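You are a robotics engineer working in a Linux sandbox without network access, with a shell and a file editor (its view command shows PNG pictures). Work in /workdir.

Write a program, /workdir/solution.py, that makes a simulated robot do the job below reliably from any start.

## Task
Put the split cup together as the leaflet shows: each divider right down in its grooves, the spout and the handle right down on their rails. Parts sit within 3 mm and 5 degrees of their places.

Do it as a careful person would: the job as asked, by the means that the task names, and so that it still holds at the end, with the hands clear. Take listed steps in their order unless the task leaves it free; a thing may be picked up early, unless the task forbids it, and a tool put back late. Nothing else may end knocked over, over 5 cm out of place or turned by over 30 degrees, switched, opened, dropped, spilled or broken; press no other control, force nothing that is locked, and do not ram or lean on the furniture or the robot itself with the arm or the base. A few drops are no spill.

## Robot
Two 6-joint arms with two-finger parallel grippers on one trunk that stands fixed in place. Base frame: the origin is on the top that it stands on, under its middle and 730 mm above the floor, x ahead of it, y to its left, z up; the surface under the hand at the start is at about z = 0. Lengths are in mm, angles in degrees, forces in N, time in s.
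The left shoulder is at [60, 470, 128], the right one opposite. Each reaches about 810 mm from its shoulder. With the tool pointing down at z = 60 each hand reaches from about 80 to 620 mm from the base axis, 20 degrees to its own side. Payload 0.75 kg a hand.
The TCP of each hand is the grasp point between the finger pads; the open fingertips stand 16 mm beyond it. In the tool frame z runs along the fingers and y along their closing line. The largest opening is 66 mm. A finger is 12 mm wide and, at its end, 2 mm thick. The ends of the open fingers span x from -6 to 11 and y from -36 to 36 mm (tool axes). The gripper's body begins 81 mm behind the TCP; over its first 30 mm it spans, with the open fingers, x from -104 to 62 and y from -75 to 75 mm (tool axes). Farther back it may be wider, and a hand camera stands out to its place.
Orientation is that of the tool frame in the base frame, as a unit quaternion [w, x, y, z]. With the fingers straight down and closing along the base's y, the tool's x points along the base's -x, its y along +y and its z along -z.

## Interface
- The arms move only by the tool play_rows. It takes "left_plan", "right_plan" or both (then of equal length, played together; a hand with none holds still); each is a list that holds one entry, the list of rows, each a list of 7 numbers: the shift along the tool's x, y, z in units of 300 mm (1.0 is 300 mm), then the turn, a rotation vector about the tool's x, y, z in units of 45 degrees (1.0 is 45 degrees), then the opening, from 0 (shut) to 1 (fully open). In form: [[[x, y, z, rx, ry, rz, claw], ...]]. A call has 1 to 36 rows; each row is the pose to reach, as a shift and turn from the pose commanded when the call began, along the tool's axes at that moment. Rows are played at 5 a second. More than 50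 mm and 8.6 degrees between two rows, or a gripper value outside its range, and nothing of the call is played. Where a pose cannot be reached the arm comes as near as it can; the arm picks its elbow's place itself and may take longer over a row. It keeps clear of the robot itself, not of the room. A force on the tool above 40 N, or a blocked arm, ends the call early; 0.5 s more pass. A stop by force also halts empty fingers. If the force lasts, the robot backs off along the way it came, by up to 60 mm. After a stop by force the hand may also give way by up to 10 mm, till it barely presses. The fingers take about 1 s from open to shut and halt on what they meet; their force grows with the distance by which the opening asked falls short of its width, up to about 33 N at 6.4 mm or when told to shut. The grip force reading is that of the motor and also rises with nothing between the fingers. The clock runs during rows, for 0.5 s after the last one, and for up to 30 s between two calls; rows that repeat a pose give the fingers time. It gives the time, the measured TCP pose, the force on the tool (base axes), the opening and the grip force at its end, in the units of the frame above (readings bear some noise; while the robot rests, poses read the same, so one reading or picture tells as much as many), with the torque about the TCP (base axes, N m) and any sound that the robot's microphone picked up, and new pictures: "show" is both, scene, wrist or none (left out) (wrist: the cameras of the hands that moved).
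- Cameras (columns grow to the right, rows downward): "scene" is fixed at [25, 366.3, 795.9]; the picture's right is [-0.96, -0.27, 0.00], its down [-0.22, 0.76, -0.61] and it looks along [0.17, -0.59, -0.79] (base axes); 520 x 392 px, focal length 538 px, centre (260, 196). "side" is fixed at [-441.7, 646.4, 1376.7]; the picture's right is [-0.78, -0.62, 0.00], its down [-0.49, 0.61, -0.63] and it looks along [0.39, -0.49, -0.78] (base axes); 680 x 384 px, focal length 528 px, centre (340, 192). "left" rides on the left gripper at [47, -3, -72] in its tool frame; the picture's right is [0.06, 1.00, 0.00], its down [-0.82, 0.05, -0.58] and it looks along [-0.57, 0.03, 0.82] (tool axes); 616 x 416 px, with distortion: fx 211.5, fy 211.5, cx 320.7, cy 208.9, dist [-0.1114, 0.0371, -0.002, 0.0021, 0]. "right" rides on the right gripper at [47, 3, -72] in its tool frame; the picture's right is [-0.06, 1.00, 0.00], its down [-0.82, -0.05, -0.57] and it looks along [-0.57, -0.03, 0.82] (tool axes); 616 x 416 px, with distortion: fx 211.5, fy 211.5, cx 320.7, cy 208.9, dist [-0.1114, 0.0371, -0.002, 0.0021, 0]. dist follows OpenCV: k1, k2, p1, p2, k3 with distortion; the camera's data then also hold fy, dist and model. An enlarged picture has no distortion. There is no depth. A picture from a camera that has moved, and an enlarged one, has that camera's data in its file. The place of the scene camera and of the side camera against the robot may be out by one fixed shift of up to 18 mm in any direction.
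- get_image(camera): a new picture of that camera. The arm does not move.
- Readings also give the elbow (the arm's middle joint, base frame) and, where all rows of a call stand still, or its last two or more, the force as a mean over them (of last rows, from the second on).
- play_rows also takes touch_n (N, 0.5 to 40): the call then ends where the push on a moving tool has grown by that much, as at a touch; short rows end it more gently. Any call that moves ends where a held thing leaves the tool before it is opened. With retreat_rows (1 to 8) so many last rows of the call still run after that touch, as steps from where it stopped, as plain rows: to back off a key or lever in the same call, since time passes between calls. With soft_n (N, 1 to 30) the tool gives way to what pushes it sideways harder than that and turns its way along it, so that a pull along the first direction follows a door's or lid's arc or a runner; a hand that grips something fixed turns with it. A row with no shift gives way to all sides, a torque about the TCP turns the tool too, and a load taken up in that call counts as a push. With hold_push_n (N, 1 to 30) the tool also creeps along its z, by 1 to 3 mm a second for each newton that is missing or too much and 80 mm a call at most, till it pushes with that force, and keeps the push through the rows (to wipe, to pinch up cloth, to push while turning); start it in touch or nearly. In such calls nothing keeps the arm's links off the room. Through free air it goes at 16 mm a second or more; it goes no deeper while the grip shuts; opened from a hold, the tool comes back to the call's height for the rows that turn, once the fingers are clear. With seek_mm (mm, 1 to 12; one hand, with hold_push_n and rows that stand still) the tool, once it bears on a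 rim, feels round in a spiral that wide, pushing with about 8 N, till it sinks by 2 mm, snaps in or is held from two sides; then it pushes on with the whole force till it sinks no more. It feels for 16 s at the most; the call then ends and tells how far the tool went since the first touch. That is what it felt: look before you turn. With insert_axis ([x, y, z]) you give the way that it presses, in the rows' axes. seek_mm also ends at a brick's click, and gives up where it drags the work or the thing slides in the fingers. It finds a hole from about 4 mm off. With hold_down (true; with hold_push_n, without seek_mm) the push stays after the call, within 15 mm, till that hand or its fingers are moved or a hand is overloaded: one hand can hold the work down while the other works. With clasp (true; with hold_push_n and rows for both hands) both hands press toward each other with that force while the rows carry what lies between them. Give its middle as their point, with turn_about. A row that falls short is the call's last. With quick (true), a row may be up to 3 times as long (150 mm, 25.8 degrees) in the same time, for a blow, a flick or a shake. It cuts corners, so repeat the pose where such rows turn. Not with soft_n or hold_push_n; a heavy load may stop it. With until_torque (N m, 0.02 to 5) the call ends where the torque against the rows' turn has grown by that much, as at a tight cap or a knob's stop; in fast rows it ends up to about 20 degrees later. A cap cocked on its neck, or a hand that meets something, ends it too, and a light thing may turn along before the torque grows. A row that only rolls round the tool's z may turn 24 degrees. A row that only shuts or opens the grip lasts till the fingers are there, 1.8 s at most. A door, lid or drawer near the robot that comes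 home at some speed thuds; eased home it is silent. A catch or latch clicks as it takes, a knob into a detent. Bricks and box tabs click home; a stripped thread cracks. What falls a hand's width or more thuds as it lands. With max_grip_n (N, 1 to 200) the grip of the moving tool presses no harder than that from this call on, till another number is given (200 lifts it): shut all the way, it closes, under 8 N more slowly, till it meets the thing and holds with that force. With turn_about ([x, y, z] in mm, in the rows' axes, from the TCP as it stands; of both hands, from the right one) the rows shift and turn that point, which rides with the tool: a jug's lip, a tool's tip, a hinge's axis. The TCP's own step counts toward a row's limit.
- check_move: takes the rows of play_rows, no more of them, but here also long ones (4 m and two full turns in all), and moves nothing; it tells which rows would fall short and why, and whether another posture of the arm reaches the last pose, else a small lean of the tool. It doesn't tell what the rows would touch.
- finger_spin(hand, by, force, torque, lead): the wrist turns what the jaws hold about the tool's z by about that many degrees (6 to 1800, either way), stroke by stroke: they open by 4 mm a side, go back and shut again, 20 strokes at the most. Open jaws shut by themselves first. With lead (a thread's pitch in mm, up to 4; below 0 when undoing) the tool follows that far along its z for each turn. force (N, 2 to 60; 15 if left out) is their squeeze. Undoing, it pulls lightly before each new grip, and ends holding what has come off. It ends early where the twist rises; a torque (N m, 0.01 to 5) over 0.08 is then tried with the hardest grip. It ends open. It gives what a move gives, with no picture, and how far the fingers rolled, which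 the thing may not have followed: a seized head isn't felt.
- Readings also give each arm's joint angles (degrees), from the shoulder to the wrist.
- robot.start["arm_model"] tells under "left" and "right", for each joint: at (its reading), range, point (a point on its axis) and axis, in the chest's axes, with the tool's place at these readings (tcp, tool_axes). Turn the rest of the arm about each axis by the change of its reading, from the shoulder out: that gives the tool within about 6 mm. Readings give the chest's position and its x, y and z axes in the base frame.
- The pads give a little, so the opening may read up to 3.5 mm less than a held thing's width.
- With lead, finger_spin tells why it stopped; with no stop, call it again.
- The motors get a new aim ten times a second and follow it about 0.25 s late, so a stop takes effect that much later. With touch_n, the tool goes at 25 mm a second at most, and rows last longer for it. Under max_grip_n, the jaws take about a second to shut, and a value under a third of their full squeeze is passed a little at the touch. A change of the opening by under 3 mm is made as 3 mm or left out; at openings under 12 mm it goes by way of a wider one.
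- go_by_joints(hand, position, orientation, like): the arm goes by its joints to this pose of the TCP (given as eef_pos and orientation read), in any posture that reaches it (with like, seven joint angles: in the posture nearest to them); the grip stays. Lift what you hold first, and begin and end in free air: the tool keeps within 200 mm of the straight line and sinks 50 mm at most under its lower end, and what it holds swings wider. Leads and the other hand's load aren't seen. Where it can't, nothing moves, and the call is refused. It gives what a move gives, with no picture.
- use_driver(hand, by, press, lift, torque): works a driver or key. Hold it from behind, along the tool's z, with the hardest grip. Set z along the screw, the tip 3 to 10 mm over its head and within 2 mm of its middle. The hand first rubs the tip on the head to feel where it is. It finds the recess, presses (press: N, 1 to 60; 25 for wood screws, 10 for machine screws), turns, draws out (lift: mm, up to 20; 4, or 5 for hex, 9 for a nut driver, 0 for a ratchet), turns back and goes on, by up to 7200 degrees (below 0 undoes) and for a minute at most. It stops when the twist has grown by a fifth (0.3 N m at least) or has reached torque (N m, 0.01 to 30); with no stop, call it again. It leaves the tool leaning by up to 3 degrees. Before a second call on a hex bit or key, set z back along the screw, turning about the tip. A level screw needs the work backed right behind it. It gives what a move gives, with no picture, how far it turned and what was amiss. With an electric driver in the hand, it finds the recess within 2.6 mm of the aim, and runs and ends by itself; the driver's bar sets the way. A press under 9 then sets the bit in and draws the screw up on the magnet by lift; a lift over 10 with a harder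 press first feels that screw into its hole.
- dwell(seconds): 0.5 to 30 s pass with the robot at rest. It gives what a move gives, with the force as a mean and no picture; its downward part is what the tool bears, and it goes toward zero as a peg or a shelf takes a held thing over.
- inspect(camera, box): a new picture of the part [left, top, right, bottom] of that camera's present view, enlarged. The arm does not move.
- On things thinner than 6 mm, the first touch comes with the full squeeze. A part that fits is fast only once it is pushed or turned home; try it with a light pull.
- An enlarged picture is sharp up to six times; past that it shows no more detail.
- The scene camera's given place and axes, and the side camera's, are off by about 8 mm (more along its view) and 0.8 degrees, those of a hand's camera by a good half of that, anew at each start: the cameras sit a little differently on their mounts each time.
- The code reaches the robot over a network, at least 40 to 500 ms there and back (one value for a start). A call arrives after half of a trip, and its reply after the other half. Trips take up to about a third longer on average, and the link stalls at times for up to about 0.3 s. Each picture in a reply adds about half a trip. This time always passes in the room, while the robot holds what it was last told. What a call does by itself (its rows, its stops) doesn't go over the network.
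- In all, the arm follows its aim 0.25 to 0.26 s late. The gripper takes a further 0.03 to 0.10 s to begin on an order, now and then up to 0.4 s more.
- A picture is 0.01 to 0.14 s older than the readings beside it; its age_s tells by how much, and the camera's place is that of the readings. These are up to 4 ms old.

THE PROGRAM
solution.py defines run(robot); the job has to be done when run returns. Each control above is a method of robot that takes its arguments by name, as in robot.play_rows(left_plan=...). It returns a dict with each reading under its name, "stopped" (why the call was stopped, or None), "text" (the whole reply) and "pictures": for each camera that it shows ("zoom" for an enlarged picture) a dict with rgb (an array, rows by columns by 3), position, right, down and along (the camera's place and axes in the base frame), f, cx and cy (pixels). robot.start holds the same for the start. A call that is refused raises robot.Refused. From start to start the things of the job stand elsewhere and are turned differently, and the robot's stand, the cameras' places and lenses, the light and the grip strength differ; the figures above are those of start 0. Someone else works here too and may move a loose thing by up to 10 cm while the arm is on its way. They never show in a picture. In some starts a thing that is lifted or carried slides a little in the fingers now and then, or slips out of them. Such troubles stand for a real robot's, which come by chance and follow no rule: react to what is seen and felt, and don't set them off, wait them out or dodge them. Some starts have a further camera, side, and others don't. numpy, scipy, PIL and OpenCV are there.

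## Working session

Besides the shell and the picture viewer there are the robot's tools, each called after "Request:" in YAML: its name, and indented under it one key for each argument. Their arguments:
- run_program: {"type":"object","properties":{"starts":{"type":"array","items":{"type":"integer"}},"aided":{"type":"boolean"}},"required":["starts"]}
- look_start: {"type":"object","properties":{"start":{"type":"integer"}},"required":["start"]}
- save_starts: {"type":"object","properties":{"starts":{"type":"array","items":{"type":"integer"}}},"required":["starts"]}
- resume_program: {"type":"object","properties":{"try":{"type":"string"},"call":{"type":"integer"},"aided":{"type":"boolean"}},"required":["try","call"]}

Start 0 reads:
t: 0.0
left_eef_pos: [341.0, 91.0, 244.8]
left_orientation: [-0.007, 0.004, 1.0, 0.01]
left_contact_force: [-0.1, -0.3, -0.3]
left_ft_torque: [0.01, 0.03, 0.05]
left_gripper_width: 65.9
left_gripper_force: 0.0
left_joint angles: [53.4, 26.1, 0.0, 49.8, 0.0, 105.5, 53.0]
left_elbow: [171.0, 321.0, 370.9]
right_eef_pos: [300.7, -185.9, 273.2]
right_orientation: [-0.006, -0.003, 1.0, -0.007]
right_contact_force: [-0.8, -0.4, -0.1]
right_ft_torque: [0.02, 0.0, -0.01]
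right_gripper_width: 65.9
right_gripper_force: 0.0
right_joint angles: [49.7, 4.0, 0.0, 76.5, 0.1, 100.6, 49.3]
right_elbow: [111.7, -408.8, 423.0]
chest position: [-0.1, 0.1, 128.0]
chest axes: [[1.0, -0.0004, 0.0], [0.0004, 1.0, 0.0], [0.0, 0.0, 1.0]]
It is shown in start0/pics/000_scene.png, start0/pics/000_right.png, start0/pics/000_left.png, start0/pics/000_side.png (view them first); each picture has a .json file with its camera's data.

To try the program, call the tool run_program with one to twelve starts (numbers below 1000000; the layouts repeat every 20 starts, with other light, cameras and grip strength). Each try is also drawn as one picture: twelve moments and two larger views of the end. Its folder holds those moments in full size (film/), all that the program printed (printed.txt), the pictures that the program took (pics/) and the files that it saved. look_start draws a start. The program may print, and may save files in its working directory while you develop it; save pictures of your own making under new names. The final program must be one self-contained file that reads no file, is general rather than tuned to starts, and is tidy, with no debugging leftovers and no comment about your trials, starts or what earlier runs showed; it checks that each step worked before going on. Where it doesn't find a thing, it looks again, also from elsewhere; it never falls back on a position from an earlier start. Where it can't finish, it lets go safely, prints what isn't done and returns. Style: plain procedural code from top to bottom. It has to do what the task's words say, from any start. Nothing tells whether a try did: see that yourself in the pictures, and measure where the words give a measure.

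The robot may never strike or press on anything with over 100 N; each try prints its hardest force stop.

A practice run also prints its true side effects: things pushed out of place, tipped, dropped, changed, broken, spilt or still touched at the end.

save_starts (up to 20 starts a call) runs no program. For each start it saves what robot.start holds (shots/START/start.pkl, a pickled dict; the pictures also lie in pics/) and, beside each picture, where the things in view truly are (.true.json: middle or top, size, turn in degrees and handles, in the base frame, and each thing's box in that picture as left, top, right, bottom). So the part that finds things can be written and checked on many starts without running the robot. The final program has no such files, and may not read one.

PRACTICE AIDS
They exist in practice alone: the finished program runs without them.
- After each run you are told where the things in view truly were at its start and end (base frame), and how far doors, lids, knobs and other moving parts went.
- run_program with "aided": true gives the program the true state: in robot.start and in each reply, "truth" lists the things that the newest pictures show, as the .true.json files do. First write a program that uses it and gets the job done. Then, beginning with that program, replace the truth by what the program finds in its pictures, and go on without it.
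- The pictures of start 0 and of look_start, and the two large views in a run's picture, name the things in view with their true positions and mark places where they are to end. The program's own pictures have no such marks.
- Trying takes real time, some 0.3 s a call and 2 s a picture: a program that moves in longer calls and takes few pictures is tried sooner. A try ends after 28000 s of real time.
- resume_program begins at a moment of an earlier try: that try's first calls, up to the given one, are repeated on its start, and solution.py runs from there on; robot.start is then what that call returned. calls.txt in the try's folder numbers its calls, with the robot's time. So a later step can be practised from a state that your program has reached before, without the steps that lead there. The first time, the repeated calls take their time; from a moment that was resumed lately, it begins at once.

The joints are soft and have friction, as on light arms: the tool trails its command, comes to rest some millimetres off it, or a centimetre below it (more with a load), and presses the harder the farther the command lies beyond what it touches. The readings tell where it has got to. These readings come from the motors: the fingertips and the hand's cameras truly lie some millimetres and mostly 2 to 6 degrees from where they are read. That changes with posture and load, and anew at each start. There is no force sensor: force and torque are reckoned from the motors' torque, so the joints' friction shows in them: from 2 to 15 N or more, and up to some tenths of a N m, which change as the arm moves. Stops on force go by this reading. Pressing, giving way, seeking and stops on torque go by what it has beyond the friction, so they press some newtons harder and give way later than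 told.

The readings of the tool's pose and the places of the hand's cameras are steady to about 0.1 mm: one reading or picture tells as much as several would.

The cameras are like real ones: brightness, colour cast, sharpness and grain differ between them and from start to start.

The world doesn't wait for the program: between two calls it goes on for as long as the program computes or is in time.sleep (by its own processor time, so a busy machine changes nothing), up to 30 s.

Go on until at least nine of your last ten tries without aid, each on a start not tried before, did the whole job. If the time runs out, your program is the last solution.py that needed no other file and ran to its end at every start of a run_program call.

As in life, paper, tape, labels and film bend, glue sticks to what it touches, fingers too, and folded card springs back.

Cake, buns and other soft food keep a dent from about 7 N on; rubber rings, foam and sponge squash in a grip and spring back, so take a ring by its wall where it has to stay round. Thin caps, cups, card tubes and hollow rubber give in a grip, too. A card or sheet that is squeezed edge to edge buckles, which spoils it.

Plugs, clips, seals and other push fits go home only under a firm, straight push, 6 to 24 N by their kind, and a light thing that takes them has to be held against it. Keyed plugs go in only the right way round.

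```bash
cd /workdir; ls -laR . | head -60; nproc; free -g; python3 -c "import cv2, scipy, numpy; print(cv2.__version__, scipy.__version__, numpy.__version__)"; python3 --version
```

```text
.:
total 16
drwxr-xr-x  4 agent agent 4096 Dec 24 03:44 .
drwxr-xr-x 22 root  root  4096 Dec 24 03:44 ..
drwxr-xr-x  2 agent agent 4096 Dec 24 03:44 pics
drwxr-xr-x  3 agent agent 4096 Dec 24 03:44 start0

./pics:
total 8
drwxr-xr-x 2 agent agent 4096 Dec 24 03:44 .
drwxr-xr-x 4 agent agent 4096 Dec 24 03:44 ..

./start0:
total 12
drwxr-xr-x 3 agent agent 4096 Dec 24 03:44 .
drwxr-xr-x 4 agent agent 4096 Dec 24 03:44 ..
drwxr-xr-x 2 agent agent 4096 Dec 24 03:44 pics

./start0/pics:
total 1328
drwxr-xr-x 2 agent agent   4096 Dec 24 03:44 .
drwxr-xr-x 3 agent agent   4096 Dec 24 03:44 ..
-rw-r--r-- 1 agent agent    272 Jan  1  1970 000_left.json
-rw-r--r-- 1 agent agent 313623 Jan  1  1970 000_left.png
-rw-r--r-- 1 agent agent    275 Jan  1  1970 000_right.json
-rw-r--r-- 1 agent agent 336050 Jan  1  1970 000_right.png
-rw-r--r-- 1 agent agent    194 Jan  1  1970 000_scene.json
-rw-r--r-- 1 agent agent 321477 Jan  1  1970 000_scene.png
-rw-r--r-- 1 agent agent    198 Jan  1  1970 000_side.json
-rw-r--r-- 1 agent agent 352509 Jan  1  1970 000_side.png
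2
               total        used        free      shared  buff/cache   available
Mem:               3           0           3           0           0           3
Swap:              0           0           0
4.12.0 1.16.1 2.3.5
Python 3.13.15
```

View /workdir/start0/pics/000_scene.png

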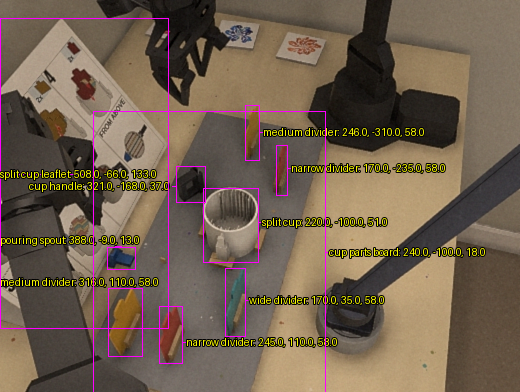

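View /workdir/start0/pics/000_right.png

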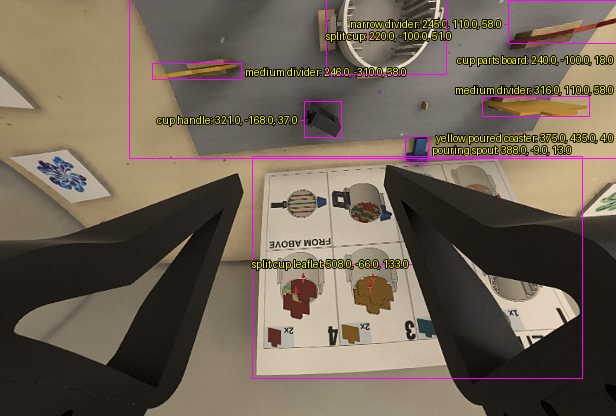

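View /workdir/start0/pics/000_left.png

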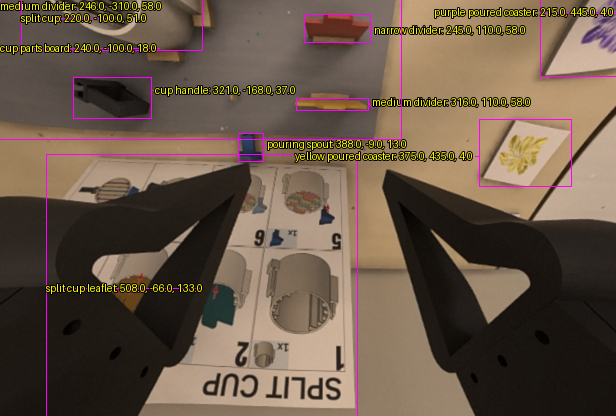

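View /workdir/start0/pics/000_side.png

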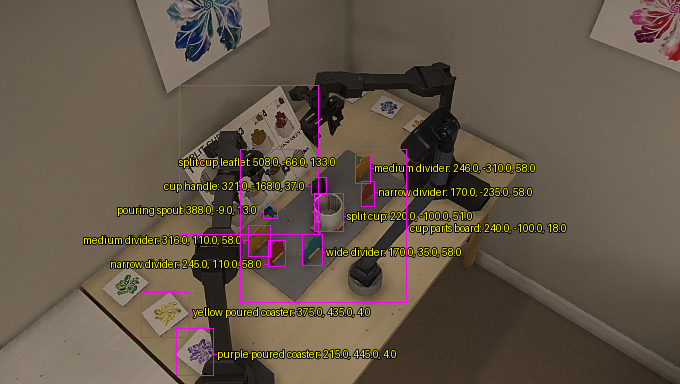

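Request:
save_starts:
  starts: [0,1,2,3,4,5,6,7,8,9,10,11,12,13,14,15,16,17,18,19]

```text
shots/0: start.pkl, pics/000_scene.true.json, pics/000_right.true.json, pics/000_left.true.json, pics/000_side.true.json
shots/1: start.pkl, pics/000_scene.true.json, pics/000_right.true.json, pics/000_left.true.json, pics/000_side.true.json
shots/2: start.pkl, pics/000_scene.true.json, pics/000_right.true.json, pics/000_left.true.json, pics/000_side.true.json
shots/3: start.pkl, pics/000_scene.true.json, pics/000_right.true.json, pics/000_left.true.json, pics/000_side.true.json
shots/4: start.pkl, pics/000_scene.true.json, pics/000_right.true.json, pics/000_left.true.json, pics/000_side.true.json
shots/5: start.pkl, pics/000_scene.true.json, pics/000_right.true.json, pics/000_left.true.json, pics/000_side.true.json
shots/6: start.pkl, pics/000_scene.true.json, pics/000_right.true.json, pics/000_left.true.json, pics/000_side.true.json
shots/7: start.pkl, pics/000_scene.true.json, pics/000_right.true.json, pics/000_left.true.json, pics/000_side.true.json
shots/8: start.pkl, pics/000_scene.true.json, pics/000_right.true.json, pics/000_left.true.json, pics/000_side.true.json
shots/9: start.pkl, pics/000_scene.true.json, pics/000_right.true.json, pics/000_left.true.json, pics/000_side.true.json
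shots/10: start.pkl, pics/000_scene.true.json, pics/000_right.true.json, pics/000_left.true.json, pics/000_side.true.json
shots/11: start.pkl, pics/000_scene.true.json, pics/000_right.true.json, pics/000_left.true.json, pics/000_side.true.json
shots/12: start.pkl, pics/000_scene.true.json, pics/000_right.true.json, pics/000_left.true.json, pics/000_side.true.json
shots/13: start.pkl, pics/000_scene.true.json, pics/000_right.true.json, pics/000_left.true.json, pics/000_side.true.json
shots/14: start.pkl, pics/000_scene.true.json, pics/000_right.true.json, pics/000_left.true.json, pics/000_side.true.json
shots/15: start.pkl, pics/000_scene.true.json, pics/000_right.true.json, pics/000_left.true.json, pics/000_side.true.json
shots/16: start.pkl, pics/000_scene.true.json, pics/000_right.true.json, pics/000_left.true.json, pics/000_side.true.json
shots/17: start.pkl, pics/000_scene.true.json, pics/000_right.true.json, pics/000_left.true.json, pics/000_side.true.json
shots/18: start.pkl, pics/000_scene.true.json, pics/000_right.true.json, pics/000_left.true.json, pics/000_side.true.json
shots/19: start.pkl, pics/000_scene.true.json, pics/000_right.true.json, pics/000_left.true.json, pics/000_side.true.json
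```

```bash
cd /workdir; cat start0/pics/*.json
```

```text
{"position": [295.2, 87.5, 316.8], "right": [-0.0514, 0.9984, 0.0206], "down": [0.8243, 0.0309, 0.5653], "along": [0.5637, 0.0461, -0.8247], "f": 211.5, "cx": 320.7, "cy": 208.9, "fy": 211.5, "dist": [-0.1114, 0.0371, -0.002, 0.0021, 0], "model": "radial", "age_s": 0.043}{"position": [254.5, -182.0, 345.0], "right": [0.0551, 0.9984, -0.0144], "down": [0.8234, -0.0374, 0.5662], "along": [0.5647, -0.043, -0.8242], "f": 211.5, "cx": 320.7, "cy": 208.9, "fy": 211.5, "dist": [-0.1114, 0.0371, -0.002, 0.0021, 0], "model": "radial", "age_s": 0.047}{"position": [25.0, 366.3, 795.9], "right": [-0.9623, -0.2719, 0.0], "down": [-0.2155, 0.7627, -0.6098], "along": [0.1658, -0.5868, -0.7925], "f": 538.5, "cx": 260.0, "cy": 196.0, "age_s": 0.04}{"position": [-441.7, 646.4, 1376.7], "right": [-0.7807, -0.6249, 0.0], "down": [-0.4855, 0.6066, -0.6296], "along": [0.3934, -0.4916, -0.7769], "f": 527.5, "cx": 340.0, "cy": 192.0, "age_s": 0.028}
```

```bash
cd /workdir; ls shots/0 shots/0/pics; cat shots/0/pics/000_scene.true.json; echo; python3 -c "
import pickle
d=pickle.load(open('shots/0/start.pkl','rb'))
for k,v in d.items():
    if k=='pictures':
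        for c,p in v.items(): print(c,{a:(b if a!='rgb' else b.shape) for a,b in p.items()})
    else: print(k,repr(v))
"
```

```text
shots/0:
pics
start.pkl

shots/0/pics:
000_left.json
000_left.png
000_left.true.json
000_right.json
000_right.png
000_right.true.json
000_scene.json
000_scene.png
000_scene.true.json
000_side.json
000_side.png
000_side.true.json
{"time_s": 0.0, "things": [{"name": "narrow divider", "centre": [170.0, -235.0, 58.0], "size": [60.0, 3.0, 93.0], "yaw": -90.0, "tilt": 0, "foot_top_z": [11.0, 104.0], "box": [276, 145, 287, 195]}, {"name": "medium divider", "centre": [316.0, 110.0, 58.0], "size": [76.0, 3.0, 93.0], "yaw": -90.0, "tilt": 1, "foot_top_z": [11.0, 104.0], "box": [108, 288, 142, 356]}, {"name": "wide divider", "centre": [170.0, 35.0, 58.0], "size": [81.0, 3.0, 93.0], "yaw": -90.0, "tilt": 0, "foot_top_z": [11.0, 104.0], "box": [225, 268, 245, 336]}, {"name": "medium divider", "centre": [246.0, -310.0, 58.0], "size": [76.0, 3.0, 93.0], "yaw": -90.0, "tilt": 1, "foot_top_z": [11.0, 104.0], "box": [245, 105, 259, 160]}, {"name": "narrow divider", "centre": [245.0, 110.0, 58.0], "size": [60.0, 3.0, 93.0], "yaw": -90.0, "tilt": 0, "foot_top_z": [11.0, 104.0], "box": [159, 306, 182, 363]}, {"name": "cup handle", "centre": [321.0, -168.0, 37.0], "size": [45.0, 23.0, 52.0], "yaw": 57.0, "tilt": 0, "foot_top_z": [11.0, 63.0], "box": [176, 166, 205, 202]}, {"name": "pouring spout", "centre": [388.0, -9.0, 13.0], "size": [25.0, 37.0, 40.0], "yaw": -164.0, "tilt": 90, "foot_top_z": [0.0, 25.0], "box": [107, 247, 135, 269]}, {"name": "split cup", "centre": [220.0, -100.0, 51.0], "size": [112.0, 88.0, 80.0], "yaw": -90.0, "tilt": 0, "foot_top_z": [11.0, 91.0], "box": [203, 188, 258, 262]}, {"name": "split cup leaflet", "centre": [508.0, -66.0, 133.0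], "size": [420.0, 193.0, 265.0], "yaw": -90.0, "tilt": 0, "foot_top_z": [0.0, 265.0], "box": [0, 18, 168, 328]}, {"name": "cup parts board", "centre": [240.0, -100.0, 18.0], "size": [560.0, 250.0, 35.0], "yaw": -90.0, "tilt": 0, "foot_top_z": [0.0, 35.0], "box": [93, 111, 325, 392]}, {"name": "yellow poured coaster", "centre": [375.0, 435.0, 4.0], "size": [95.0, 95.0, 8.0], "yaw": -97.0, "tilt": 0, "foot_top_z": [0.0, 8.0]}, {"name": "purple poured coaster", "centre": [215.0, 445.0, 4.0], "size": [95.0, 95.0, 8.0], "yaw": -86.0, "tilt": 0, "foot_top_z": [0.0, 8.0]}]}
stopped None
text 't: 0.0\nleft_eef_pos: [341.0, 91.0, 244.8]\nleft_orientation: [-0.007, 0.004, 1.0, 0.01]\nleft_contact_force: [-0.1, -0.3, -0.3]\nleft_ft_torque: [0.01, 0.03, 0.05]\nleft_gripper_width: 65.9\nleft_gripper_force: 0.0\nleft_joint angles: [53.4, 26.1, 0.0, 49.8, 0.0, 105.5, 53.0]\nleft_elbow: [171.0, 321.0, 370.9]\nright_eef_pos: [300.7, -185.9, 273.2]\nright_orientation: [-0.006, -0.003, 1.0, -0.007]\nright_contact_force: [-0.8, -0.4, -0.1]\nright_ft_torque: [0.02, 0.0, -0.01]\nright_gripper_width: 65.9\nright_gripper_force: 0.0\nright_joint angles: [49.7, 4.0, 0.0, 76.5, 0.1, 100.6, 49.3]\nright_elbow: [111.7, -408.8, 423.0]\nchest position: [-0.1, 0.1, 128.0]\nchest axes: [[1.0, -0.0004, 0.0], [0.0004, 1.0, 0.0], [0.0, 0.0, 1.0]]'
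t 0.0
left_eef_pos [341.0, 91.0, 244.8]
left_orientation [-0.007, 0.004, 1.0, 0.01]
left_contact_force [-0.1, -0.3, -0.3]
left_ft_torque [0.01, 0.03, 0.05]
left_gripper_width 65.9
left_gripper_force 0.0
left_joint angles [53.4, 26.1, 0.0, 49.8, 0.0, 105.5, 53.0]
left_elbow [171.0, 321.0, 370.9]
right_eef_pos [300.7, -185.9, 273.2]
right_orientation [-0.006, -0.003, 1.0, -0.007]
right_contact_force [-0.8, -0.4, -0.1]
right_ft_torque [0.02, 0.0, -0.01]
right_gripper_width 65.9
right_gripper_force 0.0
right_joint angles [49.7, 4.0, 0.0, 76.5, 0.1, 100.6, 49.3]
right_elbow [111.7, -408.8, 423.0]
chest position [-0.1, 0.1, 128.0]
chest axes [[1.0, -0.0004, 0.0], [0.0004, 1.0, 0.0], [0.0, 0.0, 1.0]]
scene {'position': array([ 25. , 366.3, 795.9]), 'right': array([-0.9623, -0.2719,  0.    ]), 'down': array([-0.2155,  0.7627, -0.6098]), 'along': array([ 0.1658, -0.5868, -0.7925]), 'f': 538.5, 'cx': 260.0, 'cy': 196.0, 'age_s': 0.04, 'rgb': (392, 520, 3)}
right {'position': array([ 254.5, -182. ,  345. ]), 'right': array([ 0.0551,  0.9984, -0.0144]), 'down': array([ 0.8234, -0.0374,  0.5662]), 'along': array([ 0.5647, -0.043 , -0.8242]), 'f': 211.5, 'cx': 320.7, 'cy': 208.9, 'fy': 211.5, 'dist': array([-0.1114,  0.0371, -0.002 ,  0.0021,  0.    ]), 'model': 'radial', 'age_s': 0.047, 'rgb': (416, 616, 3)}
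left {'position': array([295.2,  87.5, 316.8]), 'right': array([-0.0514,  0.9984,  0.0206]), 'down': array([0.8243, 0.0309, 0.5653]), 'along': array([ 0.5637,  0.0461, -0.8247]), 'f': 211.5, 'cx': 320.7, 'cy': 208.9, 'fy': 211.5, 'dist': array([-0.1114,  0.0371, -0.002 ,  0.0021,  0.    ]), 'model': 'radial', 'age_s': 0.043, 'rgb': (416, 616, 3)}
side {'position': array([-441.7,  646.4, 1376.7]), 'right': array([-0.7807, -0.6249,  0.    ]), 'down': array([-0.4855,  0.6066, -0.6296]), 'along': array([ 0.3934, -0.4916, -0.7769]), 'f': 527.5, 'cx': 340.0, 'cy': 192.0, 'age_s': 0.028, 'rgb': (384, 680, 3)}
arm_model {'left': {'at': [53.45, 26.1, 0.0, 49.75, 0.01, 105.54, 52.99], 'range': [[-175.0, 175.0], [-104.0, 70.0], [0.0, 0.0], [2.0, 178.0], [-175.0, 175.0], [-105.0, 126.0], [-175.0, 175.0]], 'point': [[60.0, 470.0, -48.0], [60.0, 470.0, 0.0], [60.0, 470.0, 0.0], [170.5, 321.0, 243.2], [286.0, 165.2, 292.1], [343.7, 87.3, 316.6], [342.2, 89.4, 211.9]], 'axis': [[0.0, 0.0, -1.0], [0.8033, 0.5956, 0.0], [0.0, 0.0, 0.0], [0.8033, 0.5956, 0.0], [-0.5775, 0.7789, -0.2444], [0.8033, 0.5955, -0.0002], [0.0146, -0.0193, 0.9997]], 'slides': [False, False, False, False, False, False, False], 'tcp': [340.9, 91.2, 116.9], 'tool_axes': [[-0.9999, 0.0071, 0.014], [0.0074, 0.9998, 0.0192], [-0.0138, 0.0193, -0.9997]]}, 'right': {'at': [49.7, 3.98, 0.0, 76.5, 0.06, 100.63, 49.34], 'range': [[-175.0, 175.0], [-104.0, 70.0], [0.0, 0.0], [2.0, 178.0], [-175.0, 175.0], [-105.0, 126.0], [-175.0, 175.0]], 'point': [[60.0, -470.0, -48.0], [60.0, -470.0, 0.0], [60.0, -470.0, 0.0], [111.9, -408.8, 295.2], [239.5, -258.4, 328.3], [303.3, -183.2, 344.8], [301.9, -184.6, 240.1]], 'axis': [[0.0, 0.0, 1.0], [-0.7627, 0.6468, 0.0], [0.0, 0.0, 0.0], [-0.7627, 0.6468, 0.0], [0.6379, 0.7522, 0.1654], [-0.7628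, 0.6467, 0.0011], [-0.0133, -0.0141, -0.9998]], 'slides': [False, False, False, False, False, False, False], 'tcp': [300.7, -186.0, 145.1], 'tool_axes': [[-0.9999, -0.0055, 0.0126], [-0.0057, 0.9999, -0.014], [-0.0125, -0.0141, -0.9998]]}}
```

```bash
cd /workdir; cat > lst.py <<'E'
import json,glob,pickle,numpy as np
for s in range(20):
    d=pickle.load(open(f'shots/{s}/start.pkl','rb'))
    th={}
    for f in sorted(glob.glob(f'shots/{s}/pics/*.true.json')):
        for t in json.load(open(f))['things']:
            th[(t['name'],tuple(t['centre']))]=t
    print('--',s,list(d['pictures']),d['left_eef_pos'],d['right_eef_pos'],d['chest position'],d['arm_model']['left']['point'][1],d['arm_model']['right']['point'][1], d['pictures']['scene']['position'], d['pictures']['scene']['f'])
    for k in sorted(th):
        t=th[k]
        if 'coaster' in t['name']: continue
        print('   ',t['name'],t['centre'],t['size'],t['yaw'],t['tilt'],t['foot_top_z'],{a:b for a,b in t.items() if a not in('name','centre','size','yaw','tilt','foot_top_z','box')} or '')
E
python3 lst.py
```

```text
-- 0 ['scene', 'right', 'left', 'side'] [341.0, 91.0, 244.8] [300.7, -185.9, 273.2] [-0.1, 0.1, 128.0] [60.0, 470.0, 0.0] [60.0, -470.0, 0.0] [ 25.  366.3 795.9] 538.5
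    cup handle [321.0, -168.0, 37.0] [45.0, 23.0, 52.0] 57.0 0 [11.0, 63.0] 
    cup parts board [240.0, -100.0, 18.0] [560.0, 250.0, 35.0] -90.0 0 [0.0, 35.0] 
    medium divider [246.0, -310.0, 58.0] [76.0, 3.0, 93.0] -90.0 1 [11.0, 104.0] 
    medium divider [316.0, 110.0, 58.0] [76.0, 3.0, 93.0] -90.0 1 [11.0, 104.0] 
    narrow divider [170.0, -235.0, 58.0] [60.0, 3.0, 93.0] -90.0 0 [11.0, 104.0] 
    narrow divider [245.0, 110.0, 58.0] [60.0, 3.0, 93.0] -90.0 0 [11.0, 104.0] 
    pouring spout [388.0, -9.0, 13.0] [25.0, 37.0, 40.0] -164.0 90 [0.0, 25.0] 
    split cup [220.0, -100.0, 51.0] [112.0, 88.0, 80.0] -90.0 0 [11.0, 91.0] 
    split cup leaflet [508.0, -66.0, 133.0] [420.0, 193.0, 265.0] -90.0 0 [0.0, 265.0] 
    wide divider [170.0, 35.0, 58.0] [81.0, 3.0, 93.0] -90.0 0 [11.0, 104.0] 
-- 1 ['scene', 'right', 'left', 'side'] [247.6, 338.3, 359.7] [394.4, -470.0, 202.1] [0.0, 0.0, 127.9] [60.0, 470.0, 0.0] [60.0, -470.0, 0.0] [-245.5  483.7  820.5] 522.6
    cup handle [263.0, -45.0, 37.0] [45.0, 23.0, 52.0] 171.0 0 [11.0, 63.0] 
    medium divider [196.0, -160.0, 58.0] [76.0, 3.0, 93.0] -90.0 1 [11.0, 104.0] 
    medium divider [266.0, 260.0, 58.0] [76.0, 3.0, 93.0] -90.0 1 [11.0, 104.0] 
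    narrow divider [120.0, -85.0, 58.0] [60.0, 3.0, 93.0] -90.0 0 [11.0, 104.0] 
    narrow divider [195.0, 260.0, 58.0] [60.0, 3.0, 93.0] -90.0 0 [11.0, 104.0] 
    pouring spout [290.0, 157.0, 31.0] [25.0, 37.0, 40.0] 7.0 0 [11.0, 51.0] 
    split cup [170.0, 50.0, 51.0] [112.0, 88.0, 80.0] -90.0 0 [11.0, 91.0] 
    split cup leaflet [461.0, 140.0, 133.0] [420.0, 193.0, 265.0] -89.0 0 [0.0, 265.0] 
    wide divider [120.0, 185.0, 58.0] [81.0, 3.0, 93.0] -90.0 0 [11.0, 104.0] 
-- 2 ['scene', 'right', 'left', 'side'] [314.8, 161.1, 246.0] [318.6, -150.1, 246.0] [0.0, -0.0, 128.1] [60.0, 470.0, 0.0] [60.0, -470.0, 0.0] [-162.1  452.9  647. ] 538.5
    cup handle [395.0, -121.0, 37.0] [45.0, 23.0, 52.0] -56.0 0 [11.0, 63.0] 
    cup parts board [290.0, -50.0, 18.0] [560.0, 250.0, 35.0] -90.0 0 [0.0, 35.0] 
    medium divider [296.0, -260.0, 58.0] [76.0, 3.0, 93.0] -90.0 1 [11.0, 104.0] 
    medium divider [366.0, 160.0, 58.0] [76.0, 3.0, 93.0] -90.0 1 [11.0, 104.0] 
    narrow divider [220.0, -185.0, 58.0] [60.0, 3.0, 93.0] -90.0 0 [11.0, 104.0] 
    narrow divider [295.0, 160.0, 58.0] [60.0, 3.0, 93.0] -90.0 0 [11.0, 104.0] 
    pouring spout [351.0, 41.0, 31.0] [25.0, 37.0, 40.0] -150.0 0 [11.0, 51.0] 
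    split cup [270.0, -50.0, 51.0] [112.0, 88.0, 80.0] -90.0 0 [11.0, 91.0] 
    split cup leaflet [549.0, -62.0, 133.0] [420.0, 193.0, 265.0] -85.0 0 [0.0, 265.0] 
    wide divider [220.0, 85.0, 58.0] [81.0, 3.0, 93.0] -90.0 0 [11.0, 104.0] 
-- 3 ['scene', 'right', 'left', 'side'] [315.7, 158.6, 246.1] [323.5, -139.0, 245.5] [0.0, 0.1, 128.0] [60.0, 470.0, 0.0] [60.0, -470.0, 0.0] [-114.9 -434.9  807. ] 538.5
    cup handle [356.0, -78.0, 37.0] [45.0, 23.0, 52.0] -53.0 0 [11.0, 63.0] 
    cup parts board [240.0, -50.0, 18.0] [560.0, 250.0, 35.0] -90.0 0 [0.0, 35.0] 
    medium divider [246.0, -260.0, 58.0] [76.0, 3.0, 93.0] -90.0 1 [11.0, 104.0] 
    medium divider [316.0, 160.0, 58.0] [76.0, 3.0, 93.0] -90.0 1 [11.0, 104.0] 
    narrow divider [170.0, -185.0, 58.0] [60.0, 3.0, 93.0] -90.0 0 [11.0, 104.0] 
    narrow divider [245.0, 160.0, 58.0] [60.0, 3.0, 93.0] -90.0 0 [11.0, 104.0] 
    pouring spout [358.0, 52.0, 31.0] [25.0, 37.0, 40.0] -120.0 0 [11.0, 51.0] 
    split cup [220.0, -50.0, 51.0] [112.0, 88.0, 80.0] -90.0 0 [11.0, 91.0] 
    split cup leaflet [503.0, -63.0, 133.0] [420.0, 193.0, 265.0] -89.0 0 [0.0, 265.0] 
    wide divider [170.0, 85.0, 58.0] [81.0, 3.0, 93.0] -90.0 0 [11.0, 104.0] 
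-- 4 ['scene', 'right', 'left', 'side'] [348.0, 60.8, 244.0] [345.5, -234.2, 246.7] [0.0, 0.2, 127.9] [60.0, 470.0, 0.0] [60.0, -470.0, 0.0] [-579.5  883.7 1085.8] 538.5
    cup handle [408.0, -192.0, 37.0] [45.0, 23.0, 52.0] 175.0 0 [11.0, 63.0] 
    cup parts board [290.0, -100.0, 18.0] [560.0, 250.0, 35.0] -90.0 0 [0.0, 35.0] 
    medium divider [296.0, -310.0, 58.0] [76.0, 3.0, 93.0] -90.0 1 [11.0, 104.0] 
    medium divider [366.0, 110.0, 58.0] [76.0, 3.0, 93.0] -90.0 1 [11.0, 104.0] 
    narrow divider [220.0, -235.0, 58.0] [60.0, 3.0, 93.0] -90.0 0 [11.0, 104.0] 
    narrow divider [295.0, 110.0, 58.0] [60.0, 3.0, 93.0] -90.0 0 [11.0, 104.0] 
    pouring spout [403.0, -21.0, 31.0] [25.0, 37.0, 40.0] -147.0 0 [11.0, 51.0] 
    split cup [270.0, -100.0, 51.0] [112.0, 88.0, 80.0] -90.0 0 [11.0, 91.0] 
    split cup leaflet [550.0, -42.0, 133.0] [420.0, 193.0, 265.0] -92.0 0 [0.0, 265.0] 
    wide divider [220.0, 35.0, 58.0] [81.0, 3.0, 93.0] -90.0 0 [11.0, 104.0] 
-- 5 ['scene', 'right', 'left', 'side'] [312.7, 164.9, 246.0] [335.4, -108.7, 266.0] [-0.0, -0.1, 128.0] [60.0, 470.0, 0.0] [60.0, -470.0, 0.0] [-431.2  656.2  820.1] 538.5
    cup handle [322.0, -123.0, 37.0] [45.0, 23.0, 52.0] -144.0 0 [11.0, 63.0] 
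    cup parts board [240.0, -50.0, 18.0] [560.0, 250.0, 35.0] -90.0 0 [0.0, 35.0] 
    medium divider [246.0, -260.0, 58.0] [76.0, 3.0, 93.0] -90.0 1 [11.0, 104.0] 
    medium divider [316.0, 160.0, 58.0] [76.0, 3.0, 93.0] -90.0 1 [11.0, 104.0] 
    narrow divider [170.0, -185.0, 58.0] [60.0, 3.0, 93.0] -90.0 0 [11.0, 104.0] 
    narrow divider [245.0, 160.0, 58.0] [60.0, 3.0, 93.0] -90.0 0 [11.0, 104.0] 
    pouring spout [345.0, 3.0, 31.0] [25.0, 37.0, 40.0] -166.0 0 [11.0, 51.0] 
    split cup [220.0, -50.0, 51.0] [112.0, 88.0, 80.0] -90.0 0 [11.0, 91.0] 
    split cup leaflet [498.0, -48.0, 133.0] [420.0, 193.0, 265.0] -87.0 0 [0.0, 265.0] 
    wide divider [170.0, 85.0, 58.0] [81.0, 3.0, 93.0] -90.0 0 [11.0, 104.0] 
-- 6 ['scene', 'right', 'left', 'side'] [334.3, 114.3, 245.1] [323.5, -139.9, 245.4] [-0.0, 0.0, 127.9] [60.0, 470.0, 0.0] [60.0, -470.0, 0.0] [-183.4  540.6  592.2] 538.5
    cup handle [360.0, -166.0, 37.0] [45.0, 23.0, 52.0] -146.0 0 [11.0, 63.0] 
    cup parts board [240.0, -50.0, 18.0] [560.0, 250.0, 35.0] -90.0 0 [0.0, 35.0] 
    medium divider [246.0, -260.0, 58.0] [76.0, 3.0, 93.0] -90.0 1 [11.0, 104.0] 
    medium divider [316.0, 160.0, 58.0] [76.0, 3.0, 93.0] -90.0 1 [11.0, 104.0] 
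    narrow divider [170.0, -185.0, 58.0] [60.0, 3.0, 93.0] -90.0 0 [11.0, 104.0] 
    narrow divider [245.0, 160.0, 58.0] [60.0, 3.0, 93.0] -90.0 0 [11.0, 104.0] 
    pouring spout [337.0, -25.0, 31.0] [25.0, 37.0, 40.0] -19.0 0 [11.0, 51.0] 
    split cup [220.0, -50.0, 51.0] [112.0, 88.0, 80.0] -90.0 0 [11.0, 91.0] 
    split cup leaflet [508.0, -119.0, 133.0] [420.0, 193.0, 265.0] -92.0 0 [0.0, 265.0] 
    wide divider [170.0, 85.0, 58.0] [81.0, 3.0, 93.0] -90.0 0 [11.0, 104.0] 
-- 7 ['scene', 'right', 'left', 'side'] [305.0, 179.8, 266.6] [349.0, -46.9, 244.4] [0.2, -0.2, 127.9] [60.0, 470.0, 0.0] [60.0, -470.0, 0.0] [458.3 920.  803.8] 538.5
    cup handle [437.0, -151.0, 37.0] [45.0, 23.0, 52.0] 87.0 0 [11.0, 63.0] 
    cup parts board [340.0, 0.0, 18.0] [560.0, 250.0, 35.0] -90.0 0 [0.0, 35.0] 
    medium divider [346.0, -210.0, 58.0] [76.0, 3.0, 93.0] -90.0 1 [11.0, 104.0] 
    medium divider [416.0, 210.0, 58.0] [76.0, 3.0, 93.0] -90.0 1 [11.0, 104.0] 
    narrow divider [270.0, -135.0, 58.0] [60.0, 3.0, 93.0] -90.0 0 [11.0, 104.0] 
    narrow divider [345.0, 210.0, 58.0] [60.0, 3.0, 93.0] -90.0 0 [11.0, 104.0] 
    pouring spout [437.0, 106.0, 31.0] [25.0, 37.0, 40.0] -45.0 0 [11.0, 51.0] 
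    split cup [320.0, 0.0, 51.0] [112.0, 88.0, 80.0] -90.0 0 [11.0, 91.0] 
    split cup leaflet [598.0, 2.0, 133.0] [420.0, 193.0, 265.0] -95.0 0 [0.0, 265.0] 
    wide divider [270.0, 135.0, 58.0] [81.0, 3.0, 93.0] -90.0 0 [11.0, 104.0] 
-- 8 ['scene', 'right', 'left', 'side'] [338.5, 101.2, 245.1] [306.7, -174.6, 246.8] [0.1, -0.0, 128.0] [60.0, 470.0, 0.0] [60.0, -470.0, 0.0] [-138.8  553.1  442.2] 538.5
    cup handle [452.0, -165.0, 10.0] [45.0, 23.0, 52.0] 88.0 90 [-3.0, 24.0] 
    cup parts board [290.0, -100.0, 18.0] [560.0, 250.0, 35.0] -90.0 0 [0.0, 35.0] 
    medium divider [296.0, -310.0, 58.0] [76.0, 3.0, 93.0] -90.0 1 [11.0, 104.0] 
    medium divider [366.0, 110.0, 58.0] [76.0, 3.0, 93.0] -90.0 1 [11.0, 104.0] 
    narrow divider [220.0, -235.0, 58.0] [60.0, 3.0, 93.0] -90.0 0 [11.0, 104.0] 
    narrow divider [295.0, 110.0, 58.0] [60.0, 3.0, 93.0] -90.0 0 [11.0, 104.0] 
    pouring spout [408.0, 9.0, 31.0] [25.0, 37.0, 40.0] -2.0 0 [11.0, 51.0] 
    split cup [270.0, -100.0, 51.0] [112.0, 88.0, 80.0] -90.0 0 [11.0, 91.0] 
    split cup leaflet [574.0, -29.0, 133.0] [420.0, 193.0, 265.0] -88.0 0 [0.0, 265.0] 
    wide divider [220.0, 35.0, 58.0] [81.0, 3.0, 93.0] -90.0 0 [11.0, 104.0] 
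-- 9 ['scene', 'right', 'left', 'side'] [343.3, 82.3, 244.7] [305.7, -177.4, 246.3] [-0.1, 0.1, 128.0] [60.0, 470.0, 0.0] [60.0, -470.0, 0.0] [-81.3 217.4 812. ] 538.5
    cup handle [444.0, -173.0, 10.0] [45.0, 23.0, 52.0] 97.0 90 [-3.0, 24.0] 
    cup parts board [290.0, -100.0, 18.0] [560.0, 250.0, 35.0] -90.0 0 [0.0, 35.0] 
    medium divider [296.0, -310.0, 58.0] [76.0, 3.0, 93.0] -90.0 1 [11.0, 104.0] 
    medium divider [366.0, 110.0, 58.0] [76.0, 3.0, 93.0] -90.0 1 [11.0, 104.0] 
    narrow divider [220.0, -235.0, 58.0] [60.0, 3.0, 93.0] -90.0 0 [11.0, 104.0] 
    narrow divider [295.0, 110.0, 58.0] [60.0, 3.0, 93.0] -90.0 0 [11.0, 104.0] 
    pouring spout [399.0, -64.0, 31.0] [25.0, 37.0, 40.0] -175.0 0 [11.0, 51.0] 
    split cup [270.0, -100.0, 51.0] [112.0, 88.0, 80.0] -90.0 0 [11.0, 91.0] 
    split cup leaflet [567.0, -85.0, 133.0] [420.0, 193.0, 265.0] -87.0 0 [0.0, 265.0] 
    wide divider [220.0, 35.0, 58.0] [81.0, 3.0, 93.0] -90.0 0 [11.0, 104.0] 
-- 10 ['scene', 'right', 'left', 'side'] [345.9, 72.0, 244.9] [345.0, -235.5, 246.7] [-0.1, 0.0, 127.9] [60.0, 470.0, 0.0] [60.0, -470.0, 0.0] [-242.6  358.9  581.7] 538.5
    cup handle [433.0, -204.0, 37.0] [45.0, 23.0, 52.0] -61.0 0 [11.0, 63.0] 
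    cup parts board [340.0, -100.0, 18.0] [560.0, 250.0, 35.0] -90.0 0 [0.0, 35.0] 
    medium divider [346.0, -310.0, 58.0] [76.0, 3.0, 93.0] -90.0 1 [11.0, 104.0] 
    medium divider [416.0, 110.0, 58.0] [76.0, 3.0, 93.0] -90.0 1 [11.0, 104.0] 
    narrow divider [270.0, -235.0, 58.0] [60.0, 3.0, 93.0] -90.0 0 [11.0, 104.0] 
    narrow divider [345.0, 110.0, 58.0] [60.0, 3.0, 93.0] -90.0 0 [11.0, 104.0] 
    pouring spout [489.0, -21.0, 11.0] [25.0, 37.0, 40.0] 67.0 80 [-14.0, 36.0] 
    split cup [320.0, -100.0, 51.0] [112.0, 88.0, 80.0] -90.0 0 [11.0, 91.0] 
    split cup leaflet [609.0, -158.0, 133.0] [420.0, 193.0, 265.0] -88.0 0 [0.0, 265.0] 
    wide divider [270.0, 35.0, 58.0] [81.0, 3.0, 93.0] -90.0 0 [11.0, 104.0] 
-- 11 ['scene', 'right', 'left', 'side'] [283.5, 308.6, 332.1] [394.6, -470.2, 201.9] [0.1, -0.2, 128.1] [60.0, 470.0, 0.0] [60.0, -470.0, 0.0] [-69.1 485.3 872.2] 450.8
    cup handle [250.0, -79.0, 37.0] [45.0, 23.0, 52.0] 45.0 0 [11.0, 63.0] 
    cup parts board [190.0, 50.0, 18.0] [560.0, 250.0, 35.0] -90.0 0 [0.0, 35.0] 
    medium divider [196.0, -160.0, 58.0] [76.0, 3.0, 93.0] -90.0 1 [11.0, 104.0] 
    medium divider [266.0, 260.0, 58.0] [76.0, 3.0, 93.0] -90.0 1 [11.0, 104.0] 
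    narrow divider [120.0, -85.0, 58.0] [60.0, 3.0, 93.0] -90.0 0 [11.0, 104.0] 
    narrow divider [195.0, 260.0, 58.0] [60.0, 3.0, 93.0] -90.0 0 [11.0, 104.0] 
    pouring spout [230.0, 139.0, 31.0] [25.0, 37.0, 40.0] -58.0 0 [11.0, 51.0] 
    split cup [170.0, 50.0, 51.0] [112.0, 88.0, 80.0] -90.0 0 [11.0, 91.0] 
    split cup leaflet [453.0, 90.0, 133.0] [420.0, 193.0, 265.0] -95.0 0 [0.0, 265.0] 
    wide divider [120.0, 185.0, 58.0] [81.0, 3.0, 93.0] -90.0 0 [11.0, 104.0] 
-- 12 ['scene', 'right', 'left', 'side'] [316.3, 158.3, 245.8] [274.4, -86.8, 275.6] [0.2, -0.2, 127.8] [60.0, 470.0, 0.0] [60.0, -470.0, 0.0] [-329.4  398.3  654.3] 538.5
    cup handle [297.0, -165.0, 37.0] [45.0, 23.0, 52.0] 96.0 0 [11.0, 63.0] 
    cup parts board [240.0, -50.0, 18.0] [560.0, 250.0, 35.0] -90.0 0 [0.0, 35.0] 
    medium divider [246.0, -260.0, 58.0] [76.0, 3.0, 93.0] -90.0 1 [11.0, 104.0] 
    medium divider [316.0, 160.0, 58.0] [76.0, 3.0, 93.0] -90.0 1 [11.0, 104.0] 
    narrow divider [170.0, -185.0, 58.0] [60.0, 3.0, 93.0] -90.0 0 [11.0, 104.0] 
    narrow divider [245.0, 160.0, 58.0] [60.0, 3.0, 93.0] -90.0 0 [11.0, 104.0] 
    pouring spout [389.0, -5.0, 8.0] [25.0, 37.0, 40.0] -2.0 63 [-12.0, 28.0] 
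    split cup [220.0, -50.0, 51.0] [112.0, 88.0, 80.0] -90.0 0 [11.0, 91.0] 
    split cup leaflet [515.0, -172.0, 133.0] [420.0, 193.0, 265.0] -87.0 0 [0.0, 265.0] 
    wide divider [170.0, 85.0, 58.0] [81.0, 3.0, 93.0] -90.0 0 [11.0, 104.0] 
-- 13 ['scene', 'right', 'left', 'side'] [301.8, 185.7, 300.5] [347.0, -56.4, 244.2] [-0.2, -0.1, 128.0] [60.0, 470.0, 0.0] [60.0, -470.0, 0.0] [-31.1 381.7 839.4] 538.5
    cup handle [374.0, -38.0, 37.0] [45.0, 23.0, 52.0] -12.0 0 [11.0, 63.0] 
    cup parts board [290.0, 0.0, 18.0] [560.0, 250.0, 35.0] -90.0 0 [0.0, 35.0] 
    medium divider [296.0, -210.0, 58.0] [76.0, 3.0, 93.0] -90.0 1 [11.0, 104.0] 
    medium divider [366.0, 210.0, 58.0] [76.0, 3.0, 93.0] -90.0 1 [11.0, 104.0] 
    narrow divider [220.0, -135.0, 58.0] [60.0, 3.0, 93.0] -90.0 0 [11.0, 104.0] 
    narrow divider [295.0, 210.0, 58.0] [60.0, 3.0, 93.0] -90.0 0 [11.0, 104.0] 
    pouring spout [396.0, 114.0, 31.0] [25.0, 37.0, 40.0] -88.0 0 [11.0, 51.0] 
    split cup [270.0, 0.0, 51.0] [112.0, 88.0, 80.0] -90.0 0 [11.0, 91.0] 
    split cup leaflet [553.0, -54.0, 133.0] [420.0, 193.0, 265.0] -92.0 0 [0.0, 265.0] 
    wide divider [220.0, 135.0, 58.0] [81.0, 3.0, 93.0] -90.0 0 [11.0, 104.0] 
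-- 14 ['scene', 'right', 'left', 'side'] [270.0, 103.2, 290.7] [319.4, -149.5, 246.2] [0.1, 0.1, 128.1] [60.0, 470.0, 0.0] [60.0, -470.0, 0.0] [-75.5 348.9 818.6] 533.9
    cup handle [351.0, -77.0, 37.0] [45.0, 23.0, 52.0] -118.0 0 [11.0, 63.0] 
    cup parts board [240.0, -50.0, 18.0] [560.0, 250.0, 35.0] -90.0 0 [0.0, 35.0] 
    medium divider [246.0, -260.0, 58.0] [76.0, 3.0, 93.0] -90.0 1 [11.0, 104.0] 
    medium divider [316.0, 160.0, 58.0] [76.0, 3.0, 93.0] -90.0 1 [11.0, 104.0] 
    narrow divider [170.0, -185.0, 58.0] [60.0, 3.0, 93.0] -90.0 0 [11.0, 104.0] 
    narrow divider [245.0, 160.0, 58.0] [60.0, 3.0, 93.0] -90.0 0 [11.0, 104.0] 
    pouring spout [354.0, 25.0, 31.0] [25.0, 37.0, 40.0] -15.0 0 [11.0, 51.0] 
    split cup [220.0, -50.0, 51.0] [112.0, 88.0, 80.0] -90.0 0 [11.0, 91.0] 
    split cup leaflet [518.0, -24.0, 133.0] [420.0, 193.0, 265.0] -89.0 0 [0.0, 265.0] 
    wide divider [170.0, 85.0, 58.0] [81.0, 3.0, 93.0] -90.0 0 [11.0, 104.0] 
-- 15 ['scene', 'right', 'left', 'side'] [333.6, 116.2, 245.6] [277.1, -78.4, 286.0] [-0.1, 0.1, 128.1] [60.0, 470.0, 0.0] [60.0, -470.0, 0.0] [-71.6 381.2 800.7] 538.5
    cup handle [355.0, -93.0, 37.0] [45.0, 23.0, 52.0] -43.0 0 [11.0, 63.0] 
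    cup parts board [240.0, -50.0, 18.0] [560.0, 250.0, 35.0] -90.0 0 [0.0, 35.0] 
    medium divider [246.0, -260.0, 58.0] [76.0, 3.0, 93.0] -90.0 1 [11.0, 104.0] 
    medium divider [316.0, 160.0, 58.0] [76.0, 3.0, 93.0] -90.0 1 [11.0, 104.0] 
    narrow divider [170.0, -185.0, 58.0] [60.0, 3.0, 93.0] -90.0 0 [11.0, 104.0] 
    narrow divider [245.0, 160.0, 58.0] [60.0, 3.0, 93.0] -90.0 0 [11.0, 104.0] 
    pouring spout [359.0, 22.0, 31.0] [25.0, 37.0, 40.0] -107.0 0 [11.0, 51.0] 
    split cup [220.0, -50.0, 51.0] [112.0, 88.0, 80.0] -90.0 0 [11.0, 91.0] 
    split cup leaflet [498.0, -75.0, 133.0] [420.0, 193.0, 265.0] -89.0 0 [0.0, 265.0] 
    wide divider [170.0, 85.0, 58.0] [81.0, 3.0, 93.0] -90.0 0 [11.0, 104.0] 
-- 16 ['scene', 'right', 'left', 'side'] [347.3, 232.6, 246.9] [287.3, -21.0, 245.5] [0.2, 0.0, 128.1] [60.0, 470.0, 0.0] [60.0, -470.0, 0.0] [-244.   429.9  700.4] 530.2
    cup handle [274.0, -127.0, 37.0] [45.0, 23.0, 52.0] 131.0 0 [11.0, 63.0] 
    cup parts board [240.0, 0.0, 18.0] [560.0, 250.0, 35.0] -90.0 0 [0.0, 35.0] 
    medium divider [246.0, -210.0, 58.0] [76.0, 3.0, 93.0] -90.0 1 [11.0, 104.0] 
    medium divider [316.0, 210.0, 58.0] [76.0, 3.0, 93.0] -90.0 1 [11.0, 104.0] 
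    narrow divider [170.0, -135.0, 58.0] [60.0, 3.0, 93.0] -90.0 0 [11.0, 104.0] 
    narrow divider [245.0, 210.0, 58.0] [60.0, 3.0, 93.0] -90.0 0 [11.0, 104.0] 
    pouring spout [360.0, 107.0, 31.0] [25.0, 37.0, 40.0] 50.0 0 [11.0, 51.0] 
    split cup [220.0, 0.0, 51.0] [112.0, 88.0, 80.0] -90.0 0 [11.0, 91.0] 
    split cup leaflet [501.0, 27.0, 133.0] [420.0, 193.0, 265.0] -91.0 0 [0.0, 265.0] 
    wide divider [170.0, 135.0, 58.0] [81.0, 3.0, 93.0] -90.0 0 [11.0, 104.0] 
-- 17 ['scene', 'right', 'left', 'side'] [308.2, 283.6, 315.6] [394.9, -469.8, 202.2] [-0.3, -0.0, 128.0] [60.0, 470.0, 0.0] [60.0, -470.0, 0.0] [-319.3  448.3 1136.7] 538.5
    cup handle [396.0, -68.0, 37.0] [45.0, 23.0, 52.0] 23.0 0 [11.0, 63.0] 
    cup parts board [290.0, 50.0, 18.0] [560.0, 250.0, 35.0] -90.0 0 [0.0, 35.0] 
    medium divider [296.0, -160.0, 58.0] [76.0, 3.0, 93.0] -90.0 1 [11.0, 104.0] 
    medium divider [366.0, 260.0, 58.0] [76.0, 3.0, 93.0] -90.0 1 [11.0, 104.0] 
    narrow divider [220.0, -85.0, 58.0] [60.0, 3.0, 93.0] -90.0 0 [11.0, 104.0] 
    narrow divider [295.0, 260.0, 58.0] [60.0, 3.0, 93.0] -90.0 0 [11.0, 104.0] 
    pouring spout [362.0, 106.0, 31.0] [25.0, 37.0, 40.0] 37.0 0 [11.0, 51.0] 
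    split cup [270.0, 50.0, 51.0] [112.0, 88.0, 80.0] -90.0 0 [11.0, 91.0] 
    wide divider [220.0, 185.0, 58.0] [81.0, 3.0, 93.0] -90.0 0 [11.0, 104.0] 
-- 18 ['scene', 'right', 'left', 'side'] [345.2, 73.2, 244.5] [301.3, -185.4, 246.6] [0.0, 0.1, 128.0] [60.0, 470.0, 0.0] [60.0, -470.0, 0.0] [-53.9 371.2 747.8] 538.5
    cup handle [420.0, -242.0, 37.0] [45.0, 23.0, 52.0] -66.0 0 [11.0, 63.0] 
    cup parts board [340.0, -100.0, 18.0] [560.0, 250.0, 35.0] -90.0 0 [0.0, 35.0] 
    medium divider [346.0, -310.0, 58.0] [76.0, 3.0, 93.0] -90.0 1 [11.0, 104.0] 
    medium divider [416.0, 110.0, 58.0] [76.0, 3.0, 93.0] -90.0 1 [11.0, 104.0] 
    narrow divider [270.0, -235.0, 58.0] [60.0, 3.0, 93.0] -90.0 0 [11.0, 104.0] 
    narrow divider [345.0, 110.0, 58.0] [60.0, 3.0, 93.0] -90.0 0 [11.0, 104.0] 
    pouring spout [400.0, -53.0, 31.0] [25.0, 37.0, 40.0] 39.0 0 [11.0, 51.0] 
    split cup [320.0, -100.0, 51.0] [112.0, 88.0, 80.0] -90.0 0 [11.0, 91.0] 
    split cup leaflet [612.0, -147.0, 133.0] [420.0, 193.0, 265.0] -88.0 0 [0.0, 265.0] 
    wide divider [270.0, 35.0, 58.0] [81.0, 3.0, 93.0] -90.0 0 [11.0, 104.0] 
-- 19 ['scene', 'right', 'left', 'side'] [349.2, 51.0, 244.1] [279.5, -217.6, 318.8] [0.1, -0.2, 128.0] [60.0, 470.0, 0.0] [60.0, -470.0, 0.0] [-104.9  261.3  830.8] 538.5
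    cup handle [288.0, -235.0, 37.0] [45.0, 23.0, 52.0] 157.0 0 [11.0, 63.0] 
    cup parts board [240.0, -100.0, 18.0] [560.0, 250.0, 35.0] -90.0 0 [0.0, 35.0] 
    medium divider [246.0, -310.0, 58.0] [76.0, 3.0, 93.0] -90.0 1 [11.0, 104.0] 
    medium divider [316.0, 110.0, 58.0] [76.0, 3.0, 93.0] -90.0 1 [11.0, 104.0] 
    narrow divider [170.0, -235.0, 58.0] [60.0, 3.0, 93.0] -90.0 0 [11.0, 104.0] 
    narrow divider [245.0, 110.0, 58.0] [60.0, 3.0, 93.0] -90.0 0 [11.0, 104.0] 
    pouring spout [283.0, 4.0, 31.0] [25.0, 37.0, 40.0] -44.0 0 [11.0, 51.0] 
    split cup [220.0, -100.0, 51.0] [112.0, 88.0, 80.0] -90.0 0 [11.0, 91.0] 
    split cup leaflet [517.0, -108.0, 133.0] [420.0, 193.0, 265.0] -86.0 0 [0.0, 265.0] 
    wide divider [170.0, 35.0, 58.0] [81.0, 3.0, 93.0] -90.0 0 [11.0, 104.0] 
```

```bash
cd /workdir; mkdir -p v; python3 -c "
import cv2,numpy as np,pickle
for k in range(2):
  ims=[]
  for s in range(k*10,k*10+10):
    d=pickle.load(open(f'shots/{s}/start.pkl','rb'))
    im=d['pictures']['scene']['rgb'][:,:,::-1].copy()
    cv2.putText(im,str(s),(5,25),0,0.9,(0,255,0),2)
    ims.append(cv2.resize(im,(520,392)))
  ims+= [ims[0]*0]*2
  cv2.imwrite(f'v/sc{k}.png',np.vstack([np.hstack(ims[i*4:i*4+4]) for i in range(3)]))
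"
```

```text
(no output)
```

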